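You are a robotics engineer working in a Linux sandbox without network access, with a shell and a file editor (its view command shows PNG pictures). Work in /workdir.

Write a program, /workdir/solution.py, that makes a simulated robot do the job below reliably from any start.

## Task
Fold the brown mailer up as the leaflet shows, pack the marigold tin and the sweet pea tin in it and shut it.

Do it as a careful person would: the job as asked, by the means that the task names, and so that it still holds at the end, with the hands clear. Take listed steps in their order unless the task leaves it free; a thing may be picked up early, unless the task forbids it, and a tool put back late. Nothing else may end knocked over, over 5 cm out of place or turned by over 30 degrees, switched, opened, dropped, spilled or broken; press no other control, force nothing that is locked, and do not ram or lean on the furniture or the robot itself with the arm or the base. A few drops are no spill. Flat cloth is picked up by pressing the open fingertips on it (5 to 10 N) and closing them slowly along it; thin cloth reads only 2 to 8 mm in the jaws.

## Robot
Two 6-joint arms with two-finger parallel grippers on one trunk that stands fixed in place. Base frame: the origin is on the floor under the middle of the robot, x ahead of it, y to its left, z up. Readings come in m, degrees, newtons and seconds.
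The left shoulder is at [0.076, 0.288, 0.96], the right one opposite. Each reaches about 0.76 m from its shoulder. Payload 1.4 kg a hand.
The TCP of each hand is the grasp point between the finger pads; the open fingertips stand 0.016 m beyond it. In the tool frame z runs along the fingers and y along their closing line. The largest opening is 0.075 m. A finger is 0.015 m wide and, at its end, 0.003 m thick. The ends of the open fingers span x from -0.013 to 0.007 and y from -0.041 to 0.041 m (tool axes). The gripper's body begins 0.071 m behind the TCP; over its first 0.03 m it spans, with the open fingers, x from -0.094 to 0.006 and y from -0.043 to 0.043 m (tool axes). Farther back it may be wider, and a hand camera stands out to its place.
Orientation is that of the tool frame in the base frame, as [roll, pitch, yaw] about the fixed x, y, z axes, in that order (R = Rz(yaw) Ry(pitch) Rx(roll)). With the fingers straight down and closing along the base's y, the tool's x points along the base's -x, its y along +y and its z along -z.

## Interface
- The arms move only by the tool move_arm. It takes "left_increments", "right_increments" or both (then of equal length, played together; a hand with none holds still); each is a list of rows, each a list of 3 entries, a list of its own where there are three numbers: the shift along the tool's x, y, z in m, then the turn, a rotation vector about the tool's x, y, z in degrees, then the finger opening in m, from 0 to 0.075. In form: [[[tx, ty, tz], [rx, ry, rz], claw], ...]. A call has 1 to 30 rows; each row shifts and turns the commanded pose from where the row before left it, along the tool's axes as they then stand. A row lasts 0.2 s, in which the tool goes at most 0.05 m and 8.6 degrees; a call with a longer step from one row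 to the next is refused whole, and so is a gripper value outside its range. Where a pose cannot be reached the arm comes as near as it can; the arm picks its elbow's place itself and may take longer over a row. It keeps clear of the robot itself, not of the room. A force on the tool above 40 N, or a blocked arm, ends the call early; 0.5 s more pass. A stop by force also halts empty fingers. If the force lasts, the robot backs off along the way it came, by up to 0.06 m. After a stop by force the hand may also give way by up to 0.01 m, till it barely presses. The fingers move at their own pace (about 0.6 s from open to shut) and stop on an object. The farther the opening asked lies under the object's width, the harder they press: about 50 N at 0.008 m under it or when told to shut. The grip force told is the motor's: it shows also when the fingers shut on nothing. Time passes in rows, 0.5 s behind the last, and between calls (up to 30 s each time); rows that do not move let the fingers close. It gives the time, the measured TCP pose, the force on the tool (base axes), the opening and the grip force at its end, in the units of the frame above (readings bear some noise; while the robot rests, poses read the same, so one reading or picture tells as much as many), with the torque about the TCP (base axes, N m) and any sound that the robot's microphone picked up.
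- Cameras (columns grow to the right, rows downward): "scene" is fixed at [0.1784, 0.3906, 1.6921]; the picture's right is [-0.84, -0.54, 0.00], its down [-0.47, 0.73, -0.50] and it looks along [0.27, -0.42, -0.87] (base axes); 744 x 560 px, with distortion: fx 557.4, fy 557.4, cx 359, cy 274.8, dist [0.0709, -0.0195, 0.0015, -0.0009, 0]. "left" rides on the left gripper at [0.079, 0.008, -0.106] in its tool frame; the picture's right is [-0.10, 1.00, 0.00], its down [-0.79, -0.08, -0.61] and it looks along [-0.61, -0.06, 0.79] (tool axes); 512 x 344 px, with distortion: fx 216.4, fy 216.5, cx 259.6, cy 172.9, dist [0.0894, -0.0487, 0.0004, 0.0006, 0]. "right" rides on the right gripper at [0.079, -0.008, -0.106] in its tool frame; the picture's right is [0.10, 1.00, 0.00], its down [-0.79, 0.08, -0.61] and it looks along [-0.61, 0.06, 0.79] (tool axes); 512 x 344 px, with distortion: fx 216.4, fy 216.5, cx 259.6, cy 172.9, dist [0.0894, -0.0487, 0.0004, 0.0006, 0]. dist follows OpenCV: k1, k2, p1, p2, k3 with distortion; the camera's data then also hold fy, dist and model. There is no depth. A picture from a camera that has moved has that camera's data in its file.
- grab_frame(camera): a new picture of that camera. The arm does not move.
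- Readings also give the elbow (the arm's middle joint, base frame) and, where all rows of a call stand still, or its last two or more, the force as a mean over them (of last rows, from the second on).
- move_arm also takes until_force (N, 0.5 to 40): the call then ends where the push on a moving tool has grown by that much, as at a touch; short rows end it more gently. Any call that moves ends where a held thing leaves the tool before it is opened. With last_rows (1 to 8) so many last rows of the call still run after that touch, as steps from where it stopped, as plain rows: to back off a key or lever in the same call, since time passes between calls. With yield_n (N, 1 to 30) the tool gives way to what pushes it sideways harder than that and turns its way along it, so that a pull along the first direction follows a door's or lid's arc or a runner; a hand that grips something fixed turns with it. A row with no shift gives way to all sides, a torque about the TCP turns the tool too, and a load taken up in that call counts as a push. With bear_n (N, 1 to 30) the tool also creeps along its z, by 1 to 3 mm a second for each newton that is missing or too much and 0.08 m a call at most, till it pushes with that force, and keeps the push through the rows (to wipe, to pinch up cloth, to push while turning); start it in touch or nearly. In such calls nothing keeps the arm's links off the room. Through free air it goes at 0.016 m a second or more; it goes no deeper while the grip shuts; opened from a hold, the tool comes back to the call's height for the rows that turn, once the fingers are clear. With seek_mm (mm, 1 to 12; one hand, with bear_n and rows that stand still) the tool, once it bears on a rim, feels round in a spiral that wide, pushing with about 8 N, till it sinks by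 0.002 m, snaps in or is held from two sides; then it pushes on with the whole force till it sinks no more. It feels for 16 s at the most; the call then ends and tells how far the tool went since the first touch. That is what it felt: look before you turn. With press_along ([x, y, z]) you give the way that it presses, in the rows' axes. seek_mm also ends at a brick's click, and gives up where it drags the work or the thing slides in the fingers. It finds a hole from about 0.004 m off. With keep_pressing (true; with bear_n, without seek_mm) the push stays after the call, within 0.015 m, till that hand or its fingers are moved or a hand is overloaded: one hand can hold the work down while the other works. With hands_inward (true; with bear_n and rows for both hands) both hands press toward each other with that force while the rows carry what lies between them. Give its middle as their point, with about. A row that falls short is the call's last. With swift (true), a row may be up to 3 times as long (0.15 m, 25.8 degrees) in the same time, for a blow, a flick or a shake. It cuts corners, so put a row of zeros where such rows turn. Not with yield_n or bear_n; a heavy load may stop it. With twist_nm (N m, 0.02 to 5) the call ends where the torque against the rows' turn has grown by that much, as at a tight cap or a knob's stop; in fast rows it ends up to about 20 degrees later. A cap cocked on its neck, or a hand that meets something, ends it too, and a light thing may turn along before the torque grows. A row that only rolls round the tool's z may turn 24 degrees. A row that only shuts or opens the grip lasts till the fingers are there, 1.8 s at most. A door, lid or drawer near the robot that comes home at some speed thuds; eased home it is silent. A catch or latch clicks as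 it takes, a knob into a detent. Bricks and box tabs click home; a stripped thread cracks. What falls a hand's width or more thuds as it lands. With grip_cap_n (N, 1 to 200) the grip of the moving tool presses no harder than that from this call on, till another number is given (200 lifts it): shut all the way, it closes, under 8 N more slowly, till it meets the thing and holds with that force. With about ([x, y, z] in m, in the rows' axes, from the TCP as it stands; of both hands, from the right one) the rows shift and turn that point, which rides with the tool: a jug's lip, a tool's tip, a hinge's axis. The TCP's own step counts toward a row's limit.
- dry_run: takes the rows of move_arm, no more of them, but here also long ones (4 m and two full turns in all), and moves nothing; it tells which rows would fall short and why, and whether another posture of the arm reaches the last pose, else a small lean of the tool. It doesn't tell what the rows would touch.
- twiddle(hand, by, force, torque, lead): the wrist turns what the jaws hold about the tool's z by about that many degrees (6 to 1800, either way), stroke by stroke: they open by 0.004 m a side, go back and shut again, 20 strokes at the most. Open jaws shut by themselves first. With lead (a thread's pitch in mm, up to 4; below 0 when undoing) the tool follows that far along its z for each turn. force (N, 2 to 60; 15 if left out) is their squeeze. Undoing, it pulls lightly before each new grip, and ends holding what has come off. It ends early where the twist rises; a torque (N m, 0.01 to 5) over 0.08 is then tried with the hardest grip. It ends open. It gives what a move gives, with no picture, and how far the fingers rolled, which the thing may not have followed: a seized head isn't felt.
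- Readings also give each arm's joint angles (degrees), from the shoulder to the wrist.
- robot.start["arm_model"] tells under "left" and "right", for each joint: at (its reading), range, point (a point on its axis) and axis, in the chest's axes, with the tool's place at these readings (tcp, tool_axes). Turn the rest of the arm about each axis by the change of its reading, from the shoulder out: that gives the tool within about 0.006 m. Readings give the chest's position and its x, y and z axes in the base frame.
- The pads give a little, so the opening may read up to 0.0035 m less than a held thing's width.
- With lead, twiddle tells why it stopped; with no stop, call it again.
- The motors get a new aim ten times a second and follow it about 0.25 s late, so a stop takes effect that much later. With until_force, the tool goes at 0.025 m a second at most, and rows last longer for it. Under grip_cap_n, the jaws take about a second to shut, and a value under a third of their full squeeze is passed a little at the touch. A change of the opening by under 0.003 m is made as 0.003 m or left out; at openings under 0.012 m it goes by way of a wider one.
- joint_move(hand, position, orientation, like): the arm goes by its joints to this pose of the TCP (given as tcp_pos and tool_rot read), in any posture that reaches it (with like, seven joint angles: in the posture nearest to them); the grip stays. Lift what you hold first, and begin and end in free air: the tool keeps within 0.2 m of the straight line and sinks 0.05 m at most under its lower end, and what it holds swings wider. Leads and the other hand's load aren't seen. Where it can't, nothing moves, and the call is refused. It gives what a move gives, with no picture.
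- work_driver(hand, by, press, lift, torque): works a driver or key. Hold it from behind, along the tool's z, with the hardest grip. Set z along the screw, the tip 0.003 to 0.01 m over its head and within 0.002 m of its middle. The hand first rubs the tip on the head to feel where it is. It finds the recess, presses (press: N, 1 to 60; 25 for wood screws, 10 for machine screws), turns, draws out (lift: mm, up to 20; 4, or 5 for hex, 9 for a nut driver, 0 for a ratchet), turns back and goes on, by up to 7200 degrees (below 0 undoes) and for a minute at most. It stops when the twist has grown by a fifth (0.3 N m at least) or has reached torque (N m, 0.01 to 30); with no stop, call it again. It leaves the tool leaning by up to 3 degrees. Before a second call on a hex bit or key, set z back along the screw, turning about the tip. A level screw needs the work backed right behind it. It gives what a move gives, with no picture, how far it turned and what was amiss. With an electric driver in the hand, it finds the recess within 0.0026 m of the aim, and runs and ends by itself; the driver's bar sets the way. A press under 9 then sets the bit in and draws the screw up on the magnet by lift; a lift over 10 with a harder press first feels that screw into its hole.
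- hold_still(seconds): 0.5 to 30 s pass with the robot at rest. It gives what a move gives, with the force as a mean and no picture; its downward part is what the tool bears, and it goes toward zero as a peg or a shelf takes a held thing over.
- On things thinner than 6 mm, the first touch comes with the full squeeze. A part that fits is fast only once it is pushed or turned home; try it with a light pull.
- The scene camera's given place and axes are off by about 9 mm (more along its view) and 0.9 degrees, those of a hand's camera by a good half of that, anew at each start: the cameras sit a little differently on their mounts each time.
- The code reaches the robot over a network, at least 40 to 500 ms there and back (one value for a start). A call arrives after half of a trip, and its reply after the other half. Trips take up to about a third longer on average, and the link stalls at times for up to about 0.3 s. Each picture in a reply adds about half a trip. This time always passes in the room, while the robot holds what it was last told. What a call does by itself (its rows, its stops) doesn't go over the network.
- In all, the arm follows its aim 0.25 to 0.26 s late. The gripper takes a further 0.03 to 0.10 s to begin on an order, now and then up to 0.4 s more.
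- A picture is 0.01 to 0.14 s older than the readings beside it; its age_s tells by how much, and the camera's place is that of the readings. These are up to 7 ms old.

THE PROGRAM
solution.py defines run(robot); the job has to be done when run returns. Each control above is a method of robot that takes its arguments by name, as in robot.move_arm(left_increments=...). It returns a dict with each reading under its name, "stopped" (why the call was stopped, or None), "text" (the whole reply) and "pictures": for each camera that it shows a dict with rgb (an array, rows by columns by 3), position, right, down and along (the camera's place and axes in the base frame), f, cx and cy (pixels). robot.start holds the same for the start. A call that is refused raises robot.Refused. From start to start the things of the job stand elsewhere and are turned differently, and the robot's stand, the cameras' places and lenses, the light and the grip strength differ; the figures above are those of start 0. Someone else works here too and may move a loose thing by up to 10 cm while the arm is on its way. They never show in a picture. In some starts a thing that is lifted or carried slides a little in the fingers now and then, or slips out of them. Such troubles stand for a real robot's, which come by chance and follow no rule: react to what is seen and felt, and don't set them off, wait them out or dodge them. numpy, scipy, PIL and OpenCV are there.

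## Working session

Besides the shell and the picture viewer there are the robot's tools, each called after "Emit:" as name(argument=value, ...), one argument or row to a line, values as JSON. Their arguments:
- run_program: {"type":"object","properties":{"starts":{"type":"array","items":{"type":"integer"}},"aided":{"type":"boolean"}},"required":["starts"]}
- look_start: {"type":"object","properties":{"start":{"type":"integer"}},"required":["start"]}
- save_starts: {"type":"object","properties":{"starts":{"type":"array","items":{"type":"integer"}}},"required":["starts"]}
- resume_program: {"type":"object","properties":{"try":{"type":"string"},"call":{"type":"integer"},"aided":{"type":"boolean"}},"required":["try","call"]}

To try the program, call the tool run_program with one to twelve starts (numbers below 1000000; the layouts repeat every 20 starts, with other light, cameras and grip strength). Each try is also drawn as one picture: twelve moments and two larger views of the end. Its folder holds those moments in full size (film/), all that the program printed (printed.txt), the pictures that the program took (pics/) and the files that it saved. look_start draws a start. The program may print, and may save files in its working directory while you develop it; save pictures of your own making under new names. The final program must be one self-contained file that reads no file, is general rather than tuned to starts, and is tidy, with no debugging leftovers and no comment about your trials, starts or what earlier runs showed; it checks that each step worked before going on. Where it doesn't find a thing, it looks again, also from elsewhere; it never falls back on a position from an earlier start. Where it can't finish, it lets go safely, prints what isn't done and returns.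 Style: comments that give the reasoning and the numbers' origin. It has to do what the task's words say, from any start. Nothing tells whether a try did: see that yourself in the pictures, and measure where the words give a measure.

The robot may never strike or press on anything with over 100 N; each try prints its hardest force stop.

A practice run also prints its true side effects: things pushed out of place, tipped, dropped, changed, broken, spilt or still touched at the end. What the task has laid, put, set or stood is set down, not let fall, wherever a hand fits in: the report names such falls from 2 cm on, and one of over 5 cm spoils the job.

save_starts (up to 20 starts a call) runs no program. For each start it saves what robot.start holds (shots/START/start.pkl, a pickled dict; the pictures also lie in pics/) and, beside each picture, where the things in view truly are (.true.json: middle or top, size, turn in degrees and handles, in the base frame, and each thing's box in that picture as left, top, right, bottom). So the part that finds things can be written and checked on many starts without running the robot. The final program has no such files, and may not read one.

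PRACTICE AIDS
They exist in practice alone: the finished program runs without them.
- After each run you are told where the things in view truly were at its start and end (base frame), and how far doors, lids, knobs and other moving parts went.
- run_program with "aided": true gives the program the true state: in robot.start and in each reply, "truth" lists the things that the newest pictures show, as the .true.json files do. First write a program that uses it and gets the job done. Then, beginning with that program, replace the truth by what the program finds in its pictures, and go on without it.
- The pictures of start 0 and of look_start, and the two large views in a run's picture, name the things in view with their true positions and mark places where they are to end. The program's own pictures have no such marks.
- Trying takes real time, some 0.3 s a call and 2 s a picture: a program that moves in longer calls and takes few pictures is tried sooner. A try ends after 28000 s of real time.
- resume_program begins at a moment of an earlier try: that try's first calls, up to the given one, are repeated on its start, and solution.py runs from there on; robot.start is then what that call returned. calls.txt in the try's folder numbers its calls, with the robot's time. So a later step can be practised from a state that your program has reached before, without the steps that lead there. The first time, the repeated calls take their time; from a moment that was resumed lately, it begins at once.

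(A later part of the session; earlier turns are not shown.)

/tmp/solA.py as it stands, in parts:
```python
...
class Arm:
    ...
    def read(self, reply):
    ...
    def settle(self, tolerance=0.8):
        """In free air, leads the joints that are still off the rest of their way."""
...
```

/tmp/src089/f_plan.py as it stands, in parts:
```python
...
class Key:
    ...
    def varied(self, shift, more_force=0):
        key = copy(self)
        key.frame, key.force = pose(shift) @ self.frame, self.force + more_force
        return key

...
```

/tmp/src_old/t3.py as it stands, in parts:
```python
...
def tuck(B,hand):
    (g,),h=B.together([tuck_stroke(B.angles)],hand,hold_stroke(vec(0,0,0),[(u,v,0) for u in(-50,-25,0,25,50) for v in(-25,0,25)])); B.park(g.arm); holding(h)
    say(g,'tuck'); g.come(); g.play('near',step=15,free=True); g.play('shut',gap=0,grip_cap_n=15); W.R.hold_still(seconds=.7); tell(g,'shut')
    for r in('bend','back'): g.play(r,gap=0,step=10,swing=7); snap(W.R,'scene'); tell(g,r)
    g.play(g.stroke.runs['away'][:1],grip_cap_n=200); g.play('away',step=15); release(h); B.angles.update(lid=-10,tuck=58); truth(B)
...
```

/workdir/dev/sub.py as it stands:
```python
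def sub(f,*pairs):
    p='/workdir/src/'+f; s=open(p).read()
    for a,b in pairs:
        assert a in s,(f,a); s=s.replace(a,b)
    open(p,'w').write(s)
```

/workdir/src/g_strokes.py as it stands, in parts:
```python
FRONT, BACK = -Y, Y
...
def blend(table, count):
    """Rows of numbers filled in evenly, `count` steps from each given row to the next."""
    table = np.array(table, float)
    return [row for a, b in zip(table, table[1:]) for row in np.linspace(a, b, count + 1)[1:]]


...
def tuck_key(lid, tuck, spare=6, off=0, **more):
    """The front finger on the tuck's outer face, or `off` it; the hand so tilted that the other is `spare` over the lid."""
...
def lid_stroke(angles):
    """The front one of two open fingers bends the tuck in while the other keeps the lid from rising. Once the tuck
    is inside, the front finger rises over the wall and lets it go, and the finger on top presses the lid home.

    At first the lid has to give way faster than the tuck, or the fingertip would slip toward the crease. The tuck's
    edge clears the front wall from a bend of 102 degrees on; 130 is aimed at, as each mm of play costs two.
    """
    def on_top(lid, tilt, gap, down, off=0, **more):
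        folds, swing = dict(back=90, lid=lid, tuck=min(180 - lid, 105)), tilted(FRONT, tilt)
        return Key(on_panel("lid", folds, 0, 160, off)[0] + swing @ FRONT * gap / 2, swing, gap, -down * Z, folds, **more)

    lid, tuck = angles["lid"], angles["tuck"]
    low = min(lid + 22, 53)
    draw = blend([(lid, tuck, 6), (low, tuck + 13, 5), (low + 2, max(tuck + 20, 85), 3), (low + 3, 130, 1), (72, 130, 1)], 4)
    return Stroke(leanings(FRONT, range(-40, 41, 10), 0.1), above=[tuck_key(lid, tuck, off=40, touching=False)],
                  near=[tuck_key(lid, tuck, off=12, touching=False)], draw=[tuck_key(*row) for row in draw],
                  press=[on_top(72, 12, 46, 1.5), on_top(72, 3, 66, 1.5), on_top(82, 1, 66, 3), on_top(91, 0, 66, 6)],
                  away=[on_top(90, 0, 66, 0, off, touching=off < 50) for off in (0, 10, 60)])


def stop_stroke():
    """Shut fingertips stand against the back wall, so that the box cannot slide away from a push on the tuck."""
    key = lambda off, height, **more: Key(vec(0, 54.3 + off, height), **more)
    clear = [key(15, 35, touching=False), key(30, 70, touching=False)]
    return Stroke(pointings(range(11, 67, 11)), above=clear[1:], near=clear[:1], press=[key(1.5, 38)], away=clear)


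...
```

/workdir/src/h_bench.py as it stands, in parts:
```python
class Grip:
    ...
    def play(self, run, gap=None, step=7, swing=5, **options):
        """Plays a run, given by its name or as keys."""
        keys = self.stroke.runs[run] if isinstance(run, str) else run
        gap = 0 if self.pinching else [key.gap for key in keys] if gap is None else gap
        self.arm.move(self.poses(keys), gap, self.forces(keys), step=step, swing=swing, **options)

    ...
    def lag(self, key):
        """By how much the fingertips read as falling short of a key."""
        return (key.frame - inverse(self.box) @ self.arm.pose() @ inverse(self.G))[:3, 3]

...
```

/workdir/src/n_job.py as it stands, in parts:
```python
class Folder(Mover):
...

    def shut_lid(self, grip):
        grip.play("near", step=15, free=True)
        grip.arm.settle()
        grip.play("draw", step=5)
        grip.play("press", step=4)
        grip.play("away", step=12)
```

```bash
cd /workdir; cat src/m_mover.py; sed -n 1,75p src/f_plan.py
```

```text
PLACES = np.array(list(product(range(225, 560, 25), range(-30, 451, 30), range(-180, 180, 15))), float)
BOXES = np.array([placed(*place) for place in PLACES])
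# Where a hand may press the blank, as long as the wall that the spot hangs on lies flat.
DRAG_SPOTS = [(None, 115, 0), (None, 50, -35), ("front", 105, -75), ("back", 105, 75), ("back", 50, 130), ("back", 50, 190)]
MOVE_COST = 7       # so much merit is given up rather than move the box
GOOD_ENOUGH = 1.5   # some 7 degrees of slack and 7 mm of room


def arc(place, other):
    """The box's poses on the even curve from one place to another, on which it turns about a fixed pole."""
    *chord, swing = turned_near(other, place) - place
    parts = np.linspace(0, 1, int(haul(place, other) / 14) + 2)[1:]
    lengths = parts * np.sinc(parts * swing / 360) / np.sinc(swing / 360)
    shifts = lengths[:, None] * (turn(Z, (parts - 1) * swing / 2) @ vec(*chord, 0))
    return pose(vec(*place[:2], TABLE) + shifts, turn(Z, place[2] + parts * swing))


class Mover(Surveyor):
    """The arms cannot point back at their shoulders, so the box has to be turned and shifted to suit each step."""

    def __init__(self, robot):
        super().__init__(robot)
        self.charts, self.worker = {}, self.arms["left"]
        self.tried = defaultdict(list)      # for each task, where the box lay at each attempt

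    def outlook(self, tasks):
        """What each place is worth for these tasks to come, if the box is moved whenever that pays."""
        worth = np.zeros(len(PLACES))
        for task in reversed(tasks):
            if task.name not in self.charts:
                self.charts[task.name] = task.step(task.before).chart(BOXES, self)
            worth += self.charts[task.name] - self.charts[task.name].max()
            worth = np.maximum(worth - worth.max(), -MOVE_COST)
        return worth

    def way_to(self, goal):
        """The first leg of a free way for the box, which may go round one corner; None if there is no such way."""
        now, card = placement(self.box), thinned(card_points(self.angles, RIMS), 8)
        margin = min(15, self.margin(self.box[None], card)[0] - 2)
        corners = PLACES[self.margin(BOXES, card) > 15]
        for corner in [goal, *corners[np.argsort(haul(corners, now) + haul(corners, goal))[:600]]]:
            if haul(now, corner) > 5 and self.margin(np.vstack([arc(now, corner), arc(corner, goal)]), card).min() > margin:
                return list(inverse(self.box) @ arc(now, corner))
        return None

    def best_place(self, step, chart, later):
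        worth = chart - chart.max() + self.outlook(later) - haul(PLACES, placement(self.box)) / 150
        for arm in self.arms.values() if self.angles.get("back", 0) < 70 else ():      # it takes both hands to fetch it back
            worth -= np.interp(cdist(PLACES[:, :2], arm.chain.points[:1, :2])[:, 0], (620, 760), (0, 8))
        for _ in range(25):
            k = worth.argmax()
            if chart[k] <= NO_GO / 2:
                break
            plan = step.plan(BOXES[k], self)
            if plan and plan[0] > chart[k] - 4 and self.way_to(PLACES[k]):
                return PLACES[k], plan[0]
            worth[haul(PLACES, PLACES[k]) < 50] -= 3       # its neighbours are likely to fail alike
            worth[k] = -np.inf
        raise NoWay("there is no place for the box where the arms can work on it")

    def arrange(self, task, later):
        """Where no plan keeps well clear of the card, one that grazes it has to do."""
        for self.leeway in (0, 5):
            with suppress(NoWay):
                return self.bring_to_hand(task, later)
        self.leeway = 12
        return self.bring_to_hand(task, later)

    def bring_to_hand(self, task, later):
        """Returns the grips for a task, once the box lies where it can be done, and not where it has failed twice."""
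        goal, promised = None, np.inf
        shunned = lambda places: sum(8 * (haul(places, place) < 70) for place in self.tried[task.name][1:])
        for slides in range(10):
            step, now = task.step(self.angles), placement(self.box)
            margin = min(6, self.margin(self.box[None], card_points(self.angles, RIMS))[0] - 5)       # no worse than it lies
            chart, plan = step.chart(BOXES, self) - shunned(PLACES), step.plan(self.box, self, margin)
            arrived = goal is not None and haul(now, goal) < 25
            if plan and (arrived or plan[0] - shunned(now) > min(chart.max() - MOVE_COST, GOOD_ENOUGH, promised - 3) - slides / 2):
                return plan[1:]
            try:
                if goal is None or arrived:
                    goal, promised = self.best_place(step, chart, later)
                self.slide_toward(goal)
            except NoWay:
                if plan:
                    return plan[1:]
                raise
        raise Trouble("the box does not get to its place")

    def drag_steps(self, way):
        """Two fingertips of one hand only skid when they try to turn the blank; so each hand takes a spot of its own.
        These are the steps for the three handiest pairs of spots. The hand with the shorter way only presses lightly,
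        as the card under it brakes the turn."""
        spots = [vec(side * u, v, 0) for side in (-1, 1) for wall, u, v in DRAG_SPOTS if self.angles.get(wall, 0) < 5]
        lie = np.array([apply(T, spots) for T in (self.box, self.box @ way[-1])])
        far = [np.linalg.norm(lie[..., :2] - handy, axis=-1).max(0) ** 2 for handy in ((380, 330), (380, -330))]
        pairs = sorted((left + right, k, m) for (k, left), (m, right) in product(*map(enumerate, far))
                       if np.linalg.norm(spots[k] - spots[m]) > 190)
        lengths = np.linalg.norm(lie[1] - lie[0], axis=1) + 1
        drag = lambda own, other: drag_stroke(way, spots[own], 3 + 12 * lengths[own] / max(lengths[own], lengths[other]))
        return [Step(self.angles, drag(k, m), drag(m, k), ["left"]) for _, k, m in pairs[:3]]

    def slide_steps(self, way):
        if self.angles.get("front", 0) > 60:
            yield Step(self.angles, wall_carry(way, len(self.locked) > 10))
        if self.angles.get("back", 0) > 70 and self.angles.get("lid", 0) < 15 and not self.packed:
            yield Step(self.angles, tuck_carry(way, self.angles))
        if self.angles.get("front", 0) <= 60:
            yield from self.drag_steps(way)

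    def fetch_steps(self, goal):
        """Where the hands get no proper hold of the box, one draws it along by its floor, and it may turn as it likes:
        toward its goal, or else toward the middle of the table."""
        now, card = placement(self.box), thinned(card_points(self.angles, RIMS), 8)
        margin = min(10, self.margin(self.box[None], card)[0] - 2)
        for target, length in product((goal[:2], (380, 120), (340, 160), (420, 160)), (100, 50)):
            shift = vec(*target - now[:2], 0)
            way = arc(now, now + shift * min(1, length / (np.linalg.norm(shift) + 1)))
            if np.linalg.norm(shift) > 35 and self.margin(way, card).min() > margin:
                way = list(inverse(self.box) @ way)
                for spot in (25 * Y, -15 * Y, 45 * X, -45 * X):
                    yield way, Step(self.angles, drag_stroke(way, spot, tilts=range(0, 49, 12)))

    def slide_toward(self, goal):
        """Slides the box as far along its way as the hands can in one go."""
        way = self.way_to(goal) or []
        ways = [way[:count] for count in range(len(way), 0, -max(1, len(way) // 8))]
        choices = chain(((way, step) for way in ways for step in self.slide_steps(way)), self.fetch_steps(goal))
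        for way, step in choices:
            plan = step.plan(self.box, self, -20)
            if plan:
                break
        else:
            raise NoWay("no hand can slide the box")
        _, grip, mate = plan
        self.begin(grip, mate).take_hold()
        self.trail = [self.box] + [self.box @ T for T in way]
        if mate:
            grip.arm.move_together(zip(grip.stations("slide"), mate.stations("slide")))
            mate.let_go()
        else:
            grip.play("slide", step=20)
        grip.let_go()
        self.box = self.box @ way[-1]
        self.inspect()

    def begin(self, grip, holder=None):
        """Brings the hands to their strokes; each checks with its own camera where the box is before it goes down."""
        self.worker = grip.arm
        self.park(grip.arm if holder else grip.arm.partner)
        if holder:
            holder.come()
            self.aim_at_box(holder)
            holder.take_hold()
        grip.come()
        self.aim_at_box(grip)
        return grip


class Thing:
    """Something that stands on the table, as a block with rounded corners, whose sides may lean back."""

    def __init__(self, place, half, radius, height, lean=0):
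        self.place, self.half, self.radius, self.height, self.lean = place, half, radius, height, lean

    def beside(self, points):
        local = (points[..., :2] - self.place[:2, 3]) @ self.place[:2, :2]
        out = abs(local) - self.half
        return np.linalg.norm(np.maximum(out, 0), axis=-1) + np.minimum(out.max(-1), 0) - self.radius

    def distance(self, points):
        up = points[..., 2] - TABLE
        return np.maximum(self.beside(points) + self.lean * up, up - self.height)


def room_among(things, poses, points):
    """For each pose, how far the points that ride on it stay from all things, up to 40 mm."""
    room, middle = np.full(len(poses), 40.0), (points.min(0) + points.max(0)) / 2
    for thing in things:
        size = np.linalg.norm(points - middle, axis=1).max()
        near = thing.distance(poses[:, :3, :3] @ middle + poses[:, :3, 3]) < size + 40
        placed_points = points @ poses[near, :3, :3].transpose(0, 2, 1) + poses[near, None, :3, 3]
        room[near] = np.minimum(room[near], thing.distance(placed_points).min(1))
    return room


def arm_room(things, arm, poses, gap):
    """The same for a hand with its wrist and forearm."""
    balls = arm.chain.balls(poses)
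    return np.min([room_among(things, poses, hand_points(gap, 3))] +
                  [(thing.distance(balls) - BALLS).min(1) for thing in things], 0)


class Key:
    """A moment of a stroke, in the box's frame: the middle between the fingertips and how the hand is swung
    about it, the opening, the force to exert, the fold angles by then, and whether the tips touch anything.
    A stroke that slides the box also says how far that has `moved` by then."""

    def __init__(self, point, swing=np.eye(3), gap=0, force=(0, 0, 0), angles=None, touching=True, moved=np.eye(4)):
        self.frame, self.gap, self.force = moved @ pose(point, swing), gap, vec(*force)
        self.angles, self.touching, self.moved = angles or {}, bool(touching), moved

    def varied(self, shift, more_force=0):
        key = copy(self)
        key.frame, key.force = pose(shift) @ self.frame, self.force + more_force
        return key

    def in_the_way(self, points, T):
        """The points that the hand, at pose T, is not meant to touch: not those at its tips or between its jaws."""
        if not self.touching:
            return points
        x, y, z = ((points - T[:3, 3]) @ T[:3, :3]).T
        at_tips = x ** 2 + (abs(y) - self.gap / 2) ** 2 + (z - 16) ** 2 < 17 ** 2
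        return points[~(at_tips | (0 < self.gap < 15) & (abs(y) < 11) & (z > -60))]


def grasp(R, shift=(0, 0, 0)):
    """The tool's pose in a key's frame, set so that the lowest corner of the 10 x 5 mm tips is on its level."""
    return pose(shift + (5 * abs(R[2, 0]) + 2.3 * abs(R[2, 1])) * Z - 16 * R[:, 2], R)


def leanings(out, leans, cost=0.15, shifts=((0, 0, 0),)):
    """Grasps that close along `out`, each with its cost: the less it leans, the better."""
    least = min(map(np.linalg.norm, shifts))
    return [(grasp(jaws(out, 0, lean, spin), shift), cost * abs(lean) + 0.03 * (np.linalg.norm(shift) - least))
            for lean in leans for spin in (0, 180) for shift in shifts]


def pointings(tilts, shifts=((0, 0, 0),), cost=0.1):
    """Grasps for shut fingers that only press, and so may come from any side."""
    return [(grasp(jaws(turn(Z, way) @ X, tilt, 0, spin), shift), cost * tilt + 0.03 * np.linalg.norm(shift))
            for tilt in tilts for way in range(0, 360, 15 if tilt else 45) for spin in range(0, 360 if tilt else 45, 45)
            for shift in shifts]
```

```bash
cd /workdir; cat > /tmp/e1.py <<'E'
exec(open('/workdir/dev/sub.py').read())
sub('g_strokes.py',
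("""    draw = blend([(lid, tuck, 6), (low, tuck + 13, 5), (low + 2, max(tuck + 20, 85), 3), (low + 3, 130, 1), (72, 130, 1)], 4)
""","""    bend = blend([(lid, tuck, 6), (low, tuck + 13, 5), (low + 2, max(tuck + 20, 85), 3), (low + 3, 130, 1)], 4)
"""),
("""near=[tuck_key(lid, tuck, off=12, touching=False)], draw=[tuck_key(*row) for row in draw],
""","""near=[tuck_key(lid, tuck, off=12, touching=False)], bend=[tuck_key(*row) for row in bend],
                  sink=[tuck_key(*row) for row in blend([bend[-1], (72, 130, 1)], 4)],
"""),
('''    """Shut fingertips stand against the back wall, so that the box cannot slide away from a push on the tuck."""
''','''    """Shut fingertips stand against the back wall, so that the box cannot slide away from a push on the tuck.
    They had better nudge it than leave a gap, since the other hand takes its aim afterward."""
'''),
("press=[key(1.5, 38)]","press=[key(-1.5, 38)]"))
sub('n_job.py',
('''    def shut_lid(self, grip):
        grip.play("near", step=15, free=True)
        grip.arm.settle()
        grip.play("draw", step=5)
''','''    def shut_lid(self, grip):
        """The tuck's spring holds the soft arm back, which has to be made up for before the tuck goes down behind the wall."""
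        grip.play("near", step=15, free=True)
        grip.arm.settle()
        grip.play("bend", step=5)
        key = grip.stroke.runs["bend"][-1]
        more = np.clip(grip.lag(key) @ BACK - 3, 0, 8) * BACK
        grip.play([onward.varied(more) for onward in [key, key, *grip.stroke.runs["sink"]]], step=5)
'''))
E
python3 /tmp/e1.py; grep -n "def blend" -A8 src/*.py | head -20; grep -n "^BACK\|BACK," src/a_geom.py src/c_model.py src/g_strokes.py | head -3; sed -n 75,210p src/f_plan.py
```

```text
src/g_strokes.py:16:def blend(table, count):
src/g_strokes.py-17-    """Rows of numbers filled in evenly, `count` steps from each given row to the next."""
src/g_strokes.py-18-    table = np.array(table, float)
src/g_strokes.py-19-    return [row for a, b in zip(table, table[1:]) for row in np.linspace(a, b, count + 1)[1:]]
src/g_strokes.py-20-
src/g_strokes.py-21-
src/g_strokes.py-22-def prise_key(name, notches, reach, tilt, height=CARD, press=0, **more):
src/g_strokes.py-23-    """The jaws so many notches wider than a flap, the outer tip `reach` beyond its edge, then tilted about the inner tip."""
src/g_strokes.py-24-    edge, out, length = PRISED[name]
src/g_strokes.py:4:          "front": ((25, -105.4), FRONT, 51.9), "tuck": ((0, 257), BACK, 47.2)}
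src/g_strokes.py:96:        rise.append(Key(point, tilted(BACK, WEDGE), force=way * (60 + 0.35 * back) / (v - 53.5), angles=angles))
src/g_strokes.py:99:    return Stroke(leanings(BACK, range(-30, 31, 10)), **wedge_runs(vec(0, 257, 0), BACK), rise=rise,


NO_GO = -99.0


def merit_of(slack, room):
    """Up to 12 degrees of slack in the joints and 12 mm of room count; under 1 and 3 it is not tried."""
    return np.where((slack >= 1) & (room >= 3), np.minimum(slack, 12) + np.minimum(room, 12) - 12, NO_GO)


class Stroke:
    """What a hand does in one go: named runs of keys, and the grasps that might do for them."""

    def __init__(self, grasps, **runs):
        self.grasps, self.costs = np.array([G for G, _ in grasps]), np.array([cost for _, cost in grasps])
        self.runs = runs
        self.keys = [key for run in runs.values() for key in run]
        self.checked = self.keys[:1] + [key for run in runs.values() for key in run[(len(run) - 1) % 3::3]]

    def among(self, angles):
        """Notes where the card stands at each key, given the folds that the stroke leaves alone."""
        cards, rims = ([apply(key.moved, card_points({**angles, **key.angles}, points)) for key in self.checked]
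                       for points in (GRIDS, RIMS))
        self.raised = [points[points[:, 2] > 4] for points in cards]      # what lies flat counts as table
        self.rim = thinned(np.vstack(rims), 8)
        return self

    def reach(self, arm, boxes, bench, usable, keys):
        """The slack and the room among other things, for each place of the box and each usable grasp."""
        slack, room = np.full((2, len(boxes), len(self.grasps)), NO_GO)
        place, which = np.nonzero(np.broadcast_to(usable, slack.shape))
        least, roll = np.full(len(place), 99.0), None
        for key in keys:
            poses = boxes[place] @ key.frame @ self.grasps[which]
            now, before, roll = arm.slack(poses, boxes[place, :3, :3] @ key.force), roll, arm.chain.rough(poses)[0][:, 5]
            if before is not None:
                now[abs(roll - before) > 150] = NO_GO       # the roll would jump from one end of its range to the other
            if key.touching and key.frame[2, 3] < 4:
                now[poses[:, 0, 3] < bench.edge + 15 + key.gap / 2] = NO_GO     # there is no table under the tips
            least = np.minimum(least, now)
            place, which, roll, least = (part[least >= 1] for part in (place, which, roll, least))
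        slack[place, which], room[place, which] = least, 40
        for key in self.checked:
            around = arm_room(bench.things.values(), arm, boxes[place] @ key.frame @ self.grasps[which], key.gap)
            room[place, which] = np.minimum(room[place, which], around - 6)     # their places are less sure
            place, which = (part[around >= 9] for part in (place, which))
        return slack, room

    def room(self, G, leeway, arm=None, box=None, busy=()):
        """How far a grasp keeps from table and card, and from `busy`: the card and the arm that the other hand moves.
        Card gives when it is grazed, so it may be allowed some leeway."""
        least, other, busy = 12, busy[2:], list(zip(busy, (leeway, 0)))
        if any(hand_clearance(self.keys[2].frame @ G, 0, points[::8]) + spare < 3 for points, spare in busy):    # a quick test
            return 0
        for key, own in zip(self.checked, self.raised):
            T = key.frame @ G
            balls, least = arm and arm.balls_in(box, T), min(least, apply(T, HAND_CORNERS[:-1])[:, 2].min())
            for points, spare in [(own, leeway)] + busy * key.touching:
                least = min(least, hand_clearance(T, key.gap, key.in_the_way(points, T)) + spare)
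                if arm:
                    least = min(least, wrist_clearance(balls, points, spare) + spare)
                if least < 3:
                    return least
            if other and key.touching:
                least = min(least, arms_apart((T[None], balls[None]), other))
        return least

    def chart(self, arms, boxes, bench):
        """For each arm, the merit of the best grasp at each of many places of the box."""
        card = np.array([self.room(G, bench.leeway) for G in self.grasps])
        found = [self.reach(arm, boxes, bench, card >= 3, self.checked) for arm in arms]
        return [(merit_of(slack, np.minimum(room, card)) - self.costs).max(1) for slack, room in found]

    def choose(self, arm, box, bench, busy=(), shy=0):
        """The best grasp at one place, with its merit. `shy` is a cost per mm for keeping toward the other arm."""
        (slack,), (room,) = self.reach(arm, box[None], bench, True, self.keys)
        toward = arm.chain.sense * (box @ self.keys[-1].frame @ self.grasps @ vec(0, 0, -120, 1))[:, 1]
        shyness = shy * (toward - toward.min())
        bound, best, chosen = merit_of(slack, room) - self.costs - shyness, NO_GO, (NO_GO, None)
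        for k in np.argsort(-bound):
            if bound[k] <= best + 0.5:
                break
            merit = merit_of(slack[k], min(room[k], self.room(self.grasps[k], bench.leeway, arm, box, busy))) - self.costs[k]
            if merit - shyness[k] > best:
                best, chosen = merit - shyness[k], (merit, self.grasps[k])
        return chosen

    def swept(self, arm, box, G):
        """All that the card passes through and all that the arm does, as points; then the arm's poses and balls."""
        poses = np.array([key.frame @ G for key in self.checked])
        balls = arm.balls_in(box, poses)
        hand = [arm_points(T, key.gap, own) for key, T, own in zip(self.checked, poses, balls)]
        return thinned(np.vstack(self.raised)), thinned(np.vstack(hand)), poses, balls


class Step:
    """A part of the job that is done with the box in one place: one hand's stroke, while the other may hold.
    If the box cannot be moved afterwards, the place has to suit the step that comes `then` as well."""

    def __init__(self, angles, stroke, hold=None, hands=("left", "right"), then=None):
        self.stroke, self.hold, self.hands, self.then = stroke.among(angles), hold and hold.among(angles), hands, then

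    def chart(self, boxes, bench):
        """A quick rating of many places. The holding hand is only asked to be able to reach the floor."""
        arms, merits = [bench.arms[hand] for hand in self.hands], np.full(len(boxes), NO_GO)
        free = bench.margin(boxes, self.stroke.rim) > 15
        ratings = self.stroke.chart(arms, boxes[free], bench)
        for arm, rating in zip(arms, ratings) if self.hold else ():
            far = np.linalg.norm(boxes[free, :2, 3] - arm.partner.chain.points[0, :2], axis=1)
            rating -= np.interp(far, (480, 620, 680), (0, 6, 99))
        merits[free] = np.max(ratings, 0)
        return np.minimum(merits, self.then.chart(boxes, bench)) if self.then else merits

    def plan(self, box, bench, margin=6):
        """(merit, grip for the stroke, grip for the holding hand) at one place, or None."""
        plans, following = [], self.then.plan(box, bench) if self.then else (np.inf,)
        if not following or bench.margin(box[None], self.stroke.rim)[0] <= margin:
            return None
        for arm in map(bench.arms.get, self.hands):
            tried = None
            for shy in (0, 0.04, 0.2):
                merit, G = self.stroke.choose(arm, box, bench, shy=shy)
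                if G is None or np.array_equal(G, tried):
                    continue
                grip, tried = Grip(bench, arm, self.stroke, G), G
                if not self.hold:
                    plans.append((min(merit, following[0]), grip, None))
                    break
                held, H = self.hold.choose(arm.partner, box, bench, self.stroke.swept(arm, box, G))
                if H is not None:
                    plans.append((min(merit, held + 6), grip, Grip(bench, arm.partner, self.hold, H)))
                if held > 0:
                    break
        return max(plans, key=lambda plan: plan[0], default=None)
```

```bash
cd /workdir; cat src/a_geom.py src/a_hand.py src/b_arm.py
```

```text
import re
from collections import defaultdict, namedtuple
from contextlib import contextmanager, suppress
from copy import copy
from functools import cache, partial
from itertools import chain, compress, product, takewhile
from operator import attrgetter, itemgetter

import cv2
import numpy as np
from scipy.ndimage import map_coordinates, minimum_filter1d
from scipy.optimize import least_squares
from scipy.spatial.distance import cdist
from scipy.spatial.transform import Rotation

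# All lengths are in mm and all angles in degrees; the robot's metres are converted where they come in.
X, Y, Z = np.eye(3)


class Trouble(Exception):
    """A step did not work out."""


class NoWay(Trouble):
    """A move could not be planned; nothing has moved."""


def vec(*parts):
    return np.array(parts, float)


def unit(v):
    v = np.asarray(v, float)
    return v / np.linalg.norm(v)


def sin(angle):
    return np.sin(np.radians(angle))


def cos(angle):
    return np.cos(np.radians(angle))


def angle_of(x, y):
    return np.degrees(np.arctan2(y, x))


def turn(axis, angle):
    """Rotation matrix about a unit axis, or one for each of many angles."""
    x, y, z = axis
    cross, angle = np.array([[0, -z, y], [z, 0, -x], [-y, x, 0]]), np.asarray(angle)[..., None, None]
    return np.eye(3) + sin(angle) * cross + (1 - cos(angle)) * (cross @ cross)


def from_rotvec(v):
    angle = np.linalg.norm(v)
    return turn(np.asarray(v) / angle, angle) if angle > 1e-12 else np.eye(3)


def to_rotvec(R):
    return Rotation.from_matrix(R).as_rotvec(degrees=True)


def pose(position, R=np.eye(3)):
    T = np.zeros(np.shape(R)[:-2] + (4, 4))
    T[..., :3, :3], T[..., :3, 3], T[..., 3, 3] = R, position, 1
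    return T


def inverse(T):
    return pose(-T[:3, :3].T @ T[:3, 3], T[:3, :3].T)


def apply(T, points):
    return np.asarray(points, float) @ T[:3, :3].T + T[:3, 3]


def nudge(T, six):
    """The pose shifted and turned about its own origin, both along the outer axes."""
    return pose(T[:3, 3] + six[:3], from_rotvec(six[3:]) @ T[:3, :3])


def difference(A, B):
    """The nudge that takes pose A to pose B."""
    return np.r_[B[:3, 3] - A[:3, 3], to_rotvec(B[:3, :3] @ A[:3, :3].T)]


def pieces(A, B, step, swing):
    """Into how many pieces the way from A to B must be cut to keep within a step and a swing."""
    d = difference(A, B)
    return max(1, int(np.ceil(max(np.linalg.norm(d[:3]) / step, np.linalg.norm(d[3:]) / swing) - 1e-6)))


def way_between(A, B, step, swing):
    count = pieces(A, B, step, swing)
    return [nudge(A, difference(A, B) * k / count) for k in range(1, count + 1)]


def raised(T, height):
    return pose(T[:3, 3] + height * Z, T[:3, :3])


# The hand in the tool's frame, as blocks from corner to corner: body, motor with wrist, and camera on its stalk.
BLOCKS = np.array([[(-94, -43, -101), (7, 43, -71)], [(-80, -36, -205), (-8, 36, -101)],
                   [(0, -23, -122), (97, 23, -90)]], float)
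HAND_CORNERS = np.array([corner for block in BLOCKS for corner in product(*block.T)] + [(0, 0, 16)])
# A finger flares out behind its tip: how far behind, how wide toward -x, and how thick.
FLARE = np.array([(0, 18, 33, 44, 57, 65), (6, 18, 32, 44, 65, 94), (2.3, 5, 9.5, 15, 25, 25)])
# Radii of balls round the wrist's motors and up the forearm to the elbow, where the robot keeps its arms well apart.
BALLS = vec(38, 38, 48, 55, 90, 118, 128)
SPHERE = np.array([unit(p) for p in product((-1, 0, 1), repeat=3) if any(p)])
# The robot refuses moves that bring these balls (x, y, z, radius in the tool's frame) to its beam or its other wrist.
GUARD = np.array([(x, side * y, z, radius) for side in (-1, 1) for x, y, z, radius in (
    (-2, 35, 2, 20), (-34, 33, -46, 34), (-82, 50, -63, 23), (-7, 45, -53, 27), (85, 0, -124, 28), (-37, 0, -182, 40))], float)
BEAM_POINTS = np.array(list(product(np.linspace(-90, 165, 8), np.linspace(-450, 450, 22), (815, 885))))
FINGER = 2.3    # thickness of a fingertip
NOTCH = 3.2     # the jaws take no smaller step than 3 mm
WEDGE = 55      # the lowest tilt at which the hand's body still clears the table


def off_beam(points):
    """How far points are from the robot's beam, from the feet of the arms on it, and from the space over its middle."""
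    x, y, z = points[..., 0], abs(points[..., 1]), points[..., 2]
    out = np.stack([x - 155, y - 420, abs(z - 828) - 27], -1)
    beam = np.linalg.norm(np.maximum(out, 0), axis=-1) + np.minimum(out.max(-1), 0)
    return np.min([beam, np.hypot(x - 76, y - 288) - 35, np.hypot(x, y) - 90], 0)


def guard_at(poses):
    return GUARD[:, :3] @ poses[:, :3, :3].transpose(0, 2, 1) + poses[:, None, :3, 3]


def arms_apart(one, other):
    """How far the guarded hand of each arm keeps from the other's wrist; an arm is given as poses and their balls."""
    return min((np.linalg.norm(guard_at(poses)[:, :, None] - balls[:, 2], axis=-1) - GUARD[:, 3:]).min() - 52
               for (poses, _), (_, balls) in ((one, other), (other, one)))


def jaws(out, tilt=0, lean=0, spin=0):
    """Tool axes for fingers that close along `out`, leant across that line and then tilted toward `out`."""
    upright = np.c_[np.cross(out, -Z), out, -Z] @ turn(Z, spin)
    return turn(np.cross(Z, out), tilt) @ turn(out, -lean) @ upright


def hand_clearance(T, gap, points):
    """About how far the points stay from the hand. Fingertips are placed more surely, and get 6 mm for free."""
    local = (points - T[:3, 3]) @ T[:3, :3]
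    local = local[abs(local[:, 1]) < 80]
    blocks = np.maximum(BLOCKS[:, :1] - local, local - BLOCKS[:, 1:]).max(2)
    x, y, back = local[:, 0], abs(local[:, 1]) - gap / 2, 16 - local[:, 2]
    wide, thick = (np.interp(back, FLARE[0], part) for part in FLARE[1:])
    fingers = np.max([-back, back - 87, x - 7, 0.75 * (-x - wide), -y, 0.9 * (y - thick)], 0)
    fingers = np.where(fingers > 0, fingers + np.interp(back, (20, 60), (6, 0)), fingers - 3)
    return min(blocks.min(initial=37), fingers.min(initial=37))


def stride(A, B):
    """How far the farthest moving corner of the hand goes from one pose to another."""
    return np.linalg.norm(apply(A - B, HAND_CORNERS), axis=1).max()


def wrist_clearance(balls, points, table):
    """How far the points and the table stay from wrist and forearm."""
    nearest = np.linalg.norm(points[:, None] - balls, axis=2).min(0, initial=200)
    return (np.minimum(nearest, balls[:, 2] - table) - BALLS).min()


def block_points(count):
    return [np.array(list(product(*np.linspace(low, high, count).T))) for low, high in BLOCKS]


@cache
def hand_points(gap, count=5):
    """Points all over the hand, `count` along each edge of its blocks."""
    return np.vstack(block_points(count) + [(x, side * (gap / 2 + thick), 16 - back) for side in (-1, 1)
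                                            for back, wide, thick in FLARE.T
                                            for x in np.linspace(7, -wide, 2 + int(wide * count / 75))])


def arm_points(T, gap, balls):
    return np.vstack([apply(T, hand_points(gap))] + [middle + radius * SPHERE for middle, radius in zip(balls, BALLS)])


def hand_parts(gap):
    """The hand as convex parts, each given by points on it: body, motor, fingers and, last, the camera."""
    body, motor, camera = block_points(5)
    flare = np.vstack([FLARE.T, FLARE.T[-1] + 22 * X])
    fingers = [np.array([(x, side * (gap / 2 + y), 17 - back) for back, wide, thick in flare[k:k + 2]
                         for x in (8, -wide - 2) for y in (-1.5, thick + 2)]) for side in (-1, 1) for k in range(6)]
    return [body * [1, 1.1, 1], motor, *fingers, camera]


JOINTS = [0, 1, 3, 4, 5, 6]     # the third of the seven readings is a dummy without range


class Chain:
    """An arm's kinematics, from the model that the robot hands over."""

    def __init__(self, start, hand):
        model = start["arm_model"][hand]
        chest = pose(1000 * np.array(start["chest position"]), np.array(start["chest axes"]).T)
        self.home = np.array(model["at"])[JOINTS]
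        self.limits = np.array(model["range"])[JOINTS] + [4, -4]      # the robot stops some degrees short
        self.points = apply(chest, 1000 * np.array(model["point"])[JOINTS])
        self.axes = np.array([unit(chest[:3, :3] @ a) for a in np.array(model["axis"])[JOINTS]])
        axes = Rotation.from_matrix(chest[:3, :3] @ np.array(model["tool_axes"]).T).as_matrix()
        self.tool = pose(apply(chest, 1000 * np.array(model["tcp"])), axes)
        T, points, axes = self.links(vec(0, 0, 0, 0, 90, 0))      # the arm stretched straight up
        self.upright = np.array(points)
        self.sense = axes[0][2]         # the left arm counts its first, fifth and sixth joint the other way round
        self.wrist = apply(inverse(T), vec(*self.upright[5, :2], self.upright[4, 2]))

    def links(self, q):
        """The tool's pose, and a point and the direction of each joint's axis."""
        R, p, points, axes = np.eye(3), np.zeros(3), [], []
        for point, axis, angle in zip(self.points, self.axes, np.moveaxis(q - self.home, -1, 0)):
            points.append(R @ point + p)
            axes.append(R @ axis)
            R = R @ turn(axis, angle)
            p = points[-1] - R @ point
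        return pose(p, R) @ self.tool, points, axes

    def forward(self, q):
        return self.links(q)[0]

    def jacobian(self, q):
        """The tool's pose, and its shift (mm) and turn (degrees) per degree of each joint."""
        T, points, axes = self.links(q)
        return T, np.vstack([np.radians(np.cross(axes, T[:3, 3] - points)).T, np.transpose(axes)])

    def rough(self, poses):
        """Joint angles for many poses at once, in closed form, and how many degrees the elbow is from straight."""
        foot, shoulder, elbow, forearm, wrist = self.upright[:5]
        R = poses[..., :3, :3]
        x, y, z = np.moveaxis(poses[..., :3, 3] + R @ self.wrist - vec(*foot[:2], shoulder[2]), -1, 0)
        heading = angle_of(x, y)
        across = R[..., 1, :] * cos(heading)[..., None] - R[..., 0, :] * sin(heading)[..., None]
        pitch = angle_of(R[..., 2, 2], R[..., 0, 2] * cos(heading) + R[..., 1, 2] * sin(heading)) % 360
        out = np.hypot(x, y) - (shoulder - foot)[0] - (wrist - forearm)[2] * sin(pitch)
        up = z - (wrist - forearm)[2] * cos(pitch)
        a, b = np.linalg.norm(elbow - shoulder), np.linalg.norm(forearm - elbow)
        stretch = (out ** 2 + up ** 2 - a * a - b * b) / (2 * a * b)
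        bend = np.degrees(np.arccos(np.clip(stretch, -1, 1)))
        q2 = angle_of(up, out) - angle_of(a + b * cos(bend), b * sin(bend))
        q3 = bend - angle_of((forearm - elbow)[2], (forearm - elbow)[0])
        side, roll = -np.degrees(np.arcsin(np.clip(across[..., 2], -1, 1))), angle_of(across[..., 1], across[..., 0])
        q = np.stack([self.sense * heading, q2, q3, pitch - q2 - q3, 90 + self.sense * side, self.sense * roll], -1)
        return q, bend - 100 * np.maximum(stretch - 1, 0)

    def balls(self, poses):
        """Middles of the balls round wrist and forearm. The wrist's motors stand out in the arm's plane, not the hand's."""
        wrist = poses[..., :3, 3] + poses[..., :3, :3] @ self.wrist
        ahead = (wrist - self.upright[0]) * [1, 1, 0]
        ahead /= np.linalg.norm(ahead, axis=-1, keepdims=True)
        pitch = angle_of(poses[..., 2, 2], (poses[..., :3, 2] * ahead).sum(-1))[..., None]
        along, outward = sin(pitch) * ahead + cos(pitch) * Z, sin(pitch) * Z - cos(pitch) * ahead
        foot, shoulder, top = self.upright[:3]
        lift = self.rough(poses)[0][..., 1:2]
        elbow = vec(*foot[:2], shoulder[2]) + (shoulder - foot)[0] * ahead + (top - shoulder)[2] * (sin(lift) * ahead + cos(lift) * Z)
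        forearm = np.linspace(wrist - 74 * along, elbow, 5)
        return np.stack([wrist + 45 * outward, wrist + 78 * outward, *forearm], -2)

    def guard_room(self, q):
        """For each posture, how far the hand is from where the robot would refuse to take it."""
        T, joints, _ = self.links(q)
        balls, upper_arm = guard_at(T), np.linspace(joints[1], joints[2], 10)[:, :, None]
        hand = np.minimum(off_beam(balls), np.linalg.norm(balls - upper_arm, axis=-1).min(0) - 42) - GUARD[:, 3]
        return np.minimum(hand.min(1), off_beam(joints[3]) - 55)

    def torques(self, q, force):
        """For each posture, the N m that the joints need for a force at the fingertips."""
        T, joints, axes = self.links(q)
        tips = T[:, :3, 3] + 16 * T[:, :3, 2]
        return np.stack([(np.cross(axis, tips - joint) * force).sum(1) for joint, axis in zip(joints, axes)], 1) / 1000

    def solve(self, goal, q, limits=(-360, 360)):
        """Joint angles for a pose, and by how much they miss it (a degree counts as 3 mm)."""
        weight = vec(1, 1, 1, 3, 3, 3)
        for _ in range(50):
            T, J = self.jacobian(q)
            miss = difference(T, goal) * weight
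            if np.linalg.norm(miss) < 0.02:
                break
            J = J * weight[:, None]
            step = np.linalg.solve(J.T @ J + 0.005 * np.eye(6), J.T @ miss)
            q = np.clip(q + step * min(1, 20 / abs(step).max()), *limits)
        return q, np.linalg.norm(miss)


def halt_in(reply):
    """Why a move has ended early, if it has."""
    return reply["stopped"] or next((text for key, text in reply.items() if "out of reach" in key), None)


class Arm:
    """One arm, moved by where its fingers truly are.

    Each joint is a spring behind a dead band of friction. So the command leads every joint by that
    dead band in the way it has to go, and further by the wind-up that a wanted push takes.
    """

    STIFFNESS = np.radians(vec(80, 80, 80, 10, 10, 10))     # N m per degree: read torque over lag

    def __init__(self, robot, hand):
        self.robot, self.hand = robot, hand
        self.chain = Chain(robot.start, hand)
        self.offset = np.zeros(6)       # true joint angles less the read ones
        self.clicks, self.partner, self.refused, self.sent = 0, None, [], []
        self.read(robot.start)
        self.take_command(self.told)
        self.unsure = True
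        self.lead = {way: way * vec(0.2, 0.7, 0.5, 0.3, 0.35, 0.4) for way in (-1, 1)}
        self.opening = 75.0
        self.extra = 0.0
        self.load = np.zeros((0, 3))    # points of a carried thing, in the tool's frame
        self.mount = self.given_mount = inverse(self.told) @ camera_pose(robot.start["pictures"][hand])

    def read(self, reply):
        get = lambda name: np.array(reply[f"{self.hand}_{name}"], float)
        told = pose(1000 * get("tcp_pos"), Rotation.from_euler("xyz", get("tool_rot"), degrees=True).as_matrix())
        self.q = self.chain.solve(told, get("joint angles")[JOINTS])[0]      # finer than the joints' readings
        self.told = told
        self.clicks += str(reply.get("heard")).count("click")
        if any(key.startswith(self.hand) and "out of reach" in key for key in reply):
            self.refused = self.refused[-2:] + [self.q]
        self.force, self.torque = get("wrist_force"), get("torque")
        self.gap, self.grip = 1000 * float(get("opening")), float(get("grasp_force"))

    def pose(self):
        return self.chain.forward(self.q + self.offset)

    def goal(self):
        return self.chain.forward(self.aim + self.offset)

    def joints_for(self, T, near):
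        q, miss = self.chain.solve(T, near + self.offset, self.chain.limits.T + self.offset)
        return q - self.offset, miss

    def slack(self, poses, force=0 * Z):
        """Degrees that the tightest joint has to spare at each pose. Nearness to the robot's beam counts alike,
        and so does nearness to a posture that the robot has refused."""
        q, bend = self.chain.rough(poses)
        q, force = q - self.offset, np.broadcast_to(force, (len(q), 3))
        slack = np.minimum(np.minimum(q - self.chain.limits[:, 0], self.chain.limits[:, 1] - q).min(1), (bend - 20) / 2)
        # It is the command that is guarded, and for a push that is wound up by as much as 6 mm to the newton.
        rear = (poses[:, 0, :3] @ GUARD[:, :3].T).min(1) + poses[:, 0, 3]
        near = (slack > -10) & (rear < 260 + 6 * np.linalg.norm(force, axis=1))
        wound_up = [q[near] + self.chain.torques(q[near], force[near]) / self.STIFFNESS] if force.any() else []
        slack[near] = np.min([slack[near]] + [(self.chain.guard_room(each) - 5) / 2 for each in [q[near], *wound_up]], 0)
        return np.min([slack] + [abs(q - refused).max(1) - 6 for refused in self.refused], 0)

    def parts(self, with_camera):
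        """The arm as convex parts, as they hide things in a picture."""
        T, joints, _ = self.chain.links(self.q + self.offset)
        spine = np.vstack([np.linspace(a, b, 8) for a, b in zip(joints[:4], joints[1:5])])
        links = [np.vstack([a + 52 * SPHERE, b + 52 * SPHERE]) for a, b in zip(spine, spine[1:])]
        return links + [apply(T, part) for part in hand_parts(self.gap)[:None if with_camera else -1]]

    def balls_in(self, frame, T):
        return apply(inverse(frame), self.chain.balls(frame @ T))

    def command_for(self, q, push):
        lead = np.where(self.way > 0, self.lead[1], self.lead[-1]) * abs(self.way)
        J = self.chain.jacobian(q)[1]
        torque = np.degrees(J[:3].T) @ push[:3] / 1000 + J[3:].T @ push[3:]
        return self.chain.forward(q + lead + torque / self.STIFFNESS)

    def orders_to(self, T, gap, force, step, swing):
        """The (command, opening) pairs that lead to a pose where the fingertips exert a force."""
        orders, last = [], self.goal()
        push = np.r_[force, np.cross(16 * T[:3, 2], force) / 1000]
        count = max(pieces(last, T, step + 0.05, swing + 0.05), int(np.linalg.norm(push - self.push) / 3))
        for k in range(1, count + 1):
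            q, miss = self.joints_for(nudge(last, difference(last, T) * k / count), self.aim)
            if miss > 2:
                raise Trouble(f"the {self.hand} arm cannot reach its place")
            self.way = np.where(abs(q - self.aim) > 0.03, np.sign(q - self.aim), self.way)
            self.aim = q
            between = float(self.opening + (gap - self.opening) * k / count)
            orders.append((self.command_for(q, self.push + (push - self.push) * k / count), between))
        self.opening, self.push = float(gap), push
        return orders

    def move(self, path, opening=None, force=(0, 0, 0), step=30, swing=7, free=False, **options):
        """Follows poses in rows of at most `step` and `swing`; `opening` and `force` may be given per pose."""
        path, before = [path] if isinstance(path, np.ndarray) else path, self.q
        openings = np.broadcast_to(self.opening if opening is None else opening, len(path))
        stations = zip(path, openings, np.broadcast_to(force, (len(path), 3)))
        self.send([order for station in stations for order in self.orders_to(*station, step, swing)], options, min(45, 1.3 * step))
        if free:
            self.learn(before)

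    def move_together(self, stations):
        """Moves this arm and the other in step; each station gives a (pose, force) for either."""
        arms = self, self.partner
        pairs = [[arm.command for arm in arms]]
        for station in stations:
            ways = [(last, arm.orders_to(T, arm.opening, force, 45, 8)[-1][0]) for arm, last, (T, force) in zip(arms, pairs[-1], station)]
            count = max(pieces(*way, 20, 5) for way in ways)
            pairs += [[nudge(a, difference(a, b) * k / count) for a, b in ways] for k in range(1, count + 1)]
        for k in range(1, len(pairs), 30):
            rows = {f"{arm.hand}_increments": arm.rows_for([(T, arm.opening) for T in commands])
                    for arm, commands in zip(arms, zip(*pairs[k:k + 30]))}
            reply = self.robot.move_arm(**rows)
            for arm in arms:
                arm.read(reply)
            if halt_in(reply):
                for arm in arms:
                    arm.take_command(arm.left_at(reply))
                    arm.unsure = True
                raise Trouble(f"the arms stopped: {halt_in(reply)}")

    def rows_for(self, orders):
        self.sent, self.command = [self.command] + [T for T, _ in orders], orders[-1][0]
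        steps = [(inverse(before) @ T, gap) for before, (T, gap) in zip(self.sent, orders)]
        return [[(step[:3, 3] / 1000).tolist(), to_rotvec(step[:3, :3]).tolist(), gap / 1000] for step, gap in steps]

    def left_at(self, reply):
        """The command after a halt. A stop sets it to the measured pose; a row out of reach leaves it short of that row's end."""
        short = re.search(r"row (\d+).*short by ([\d.]+) m", halt_in(reply))
        if reply["stopped"] or not short:
            return self.told
        end = self.sent[int(short[1])]
        back = difference(end, self.sent[int(short[1]) - 1])
        return nudge(end, back * min(1, 1000 * float(short[2]) / (np.linalg.norm(back[:3]) + 0.1)))

    def posture(self, T):
        q, miss = self.joints_for(T, self.chain.rough(T)[0] - self.offset)
        if miss > 1:
            raise Trouble(f"the {self.hand} arm cannot reach its place")
        return q

    def between(self, first, last):
        """Poses along a move by the joints, which stay within their ranges on the way."""
        count = int(abs(last - first).max() / 4) + 1
        return [self.chain.forward(self.offset + q) for q in np.linspace(first, last, count + 1)[1:]]

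    def travel(self, T, opening=None):
        self.move(self.between(self.aim, self.posture(T)), opening, step=45, swing=8, free=True)

    def send(self, orders, options, step=45):
        """Plays (command, opening) pairs as rows, within the 50 mm and 8.6 degrees that a row may have.

        Card that gives way between the fingers is reported as a lost thing; that is no reason to stop.
        Neither is a single jolt to the other hand, which holds the card.
        """
        jolts = 0
        for _ in range(len(orders) // 10 + 5):
            orders = [(T, gap) for a, (b, gap) in zip([self.command] + [T for T, _ in orders], orders)
                      for T in way_between(a, b, step, 8)]
            reply = self.robot.move_arm(**{f"{self.hand}_increments": self.rows_for(orders[:30])}, **options)
            self.read(reply)
            halt = halt_in(reply)
            if reply["stopped"]:
                self.partner.recover(reply)
            if halt:
                self.command, self.unsure = self.left_at(reply), True
                row, jolts = re.search(r"row (\d+)", halt), jolts + ("force" in halt)
                lost = "left the tool" in halt and not len(self.load)
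                jolted = f"({self.partner.hand} hand)" in halt and self.partner.push.any() and jolts == 1
                if not (row and (lost or jolted)):
                    break
            orders = orders[int(row[1]) - 1 if halt else 30:]
            if not orders:
                return
        self.take_command(self.command)
        raise Trouble(f"the {self.hand} arm stopped: {halt}")

    def recover(self, reply):
        """A stop of the other arm also sets this one's command to where it is, which ends a push; so push anew."""
        self.read(reply)
        wanted, self.command, self.unsure = self.command, self.told, True
        if self.push.any():
            self.send([(wanted, self.opening)], {}, 15)
        else:
            self.take_command(self.told)

    def take_command(self, T):
        self.command, self.aim = T, self.chain.solve(T, self.q)[0]
        self.way, self.push = np.zeros(6), np.zeros(6)

    def make_sure(self):
        """A stop leaves the command only roughly known; a move by the joints, in free air, sets it exactly."""
        if self.unsure:
            T = self.chain.forward(self.aim)
            angles = Rotation.from_matrix(T[:3, :3]).as_euler("xyz", degrees=True)
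            self.read(self.robot.joint_move(hand=self.hand, position=(T[:3, 3] / 1000).tolist(),
                                            orientation=angles.tolist(), like=np.insert(self.aim, 2, 0).tolist()))
            self.take_command(T)
            self.unsure = False

    def learn(self, before):
        """After a move through free air, what a joint trails its command by is its dead band."""
        lag = self.chain.solve(self.command, self.q)[0] - self.q
        for k in np.nonzero((self.q - before) * self.way > 0.1)[0]:
            self.adapt(k, 0.6 * (lag[k] - self.lead[int(self.way[k])][k]))

    def adapt(self, joint, change):
        """Friction and sag account for 1.2 degrees at most; more would mean that the hand has met something."""
        lead = self.lead[int(self.way[joint])]
        lead[joint] = np.clip(lead[joint] + change, -1.2, 1.2)

    def settle(self, tolerance=0.8):
        """In free air, leads the joints that are still off the rest of their way."""
        for _ in range(4):
            miss = difference(self.pose(), self.goal())
            if np.linalg.norm(miss[:3]) < tolerance and np.linalg.norm(miss[3:]) < tolerance / 2:
                return
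            off = self.aim - self.q
            self.way = np.where(abs(off) > 0.04, np.sign(off), 0)
            self.send([(self.command_for(self.aim, self.push), self.opening)], {})
            for k in np.nonzero(self.way)[0]:
                self.adapt(k, 0.8 * (self.aim[k] - self.q[k]))
```

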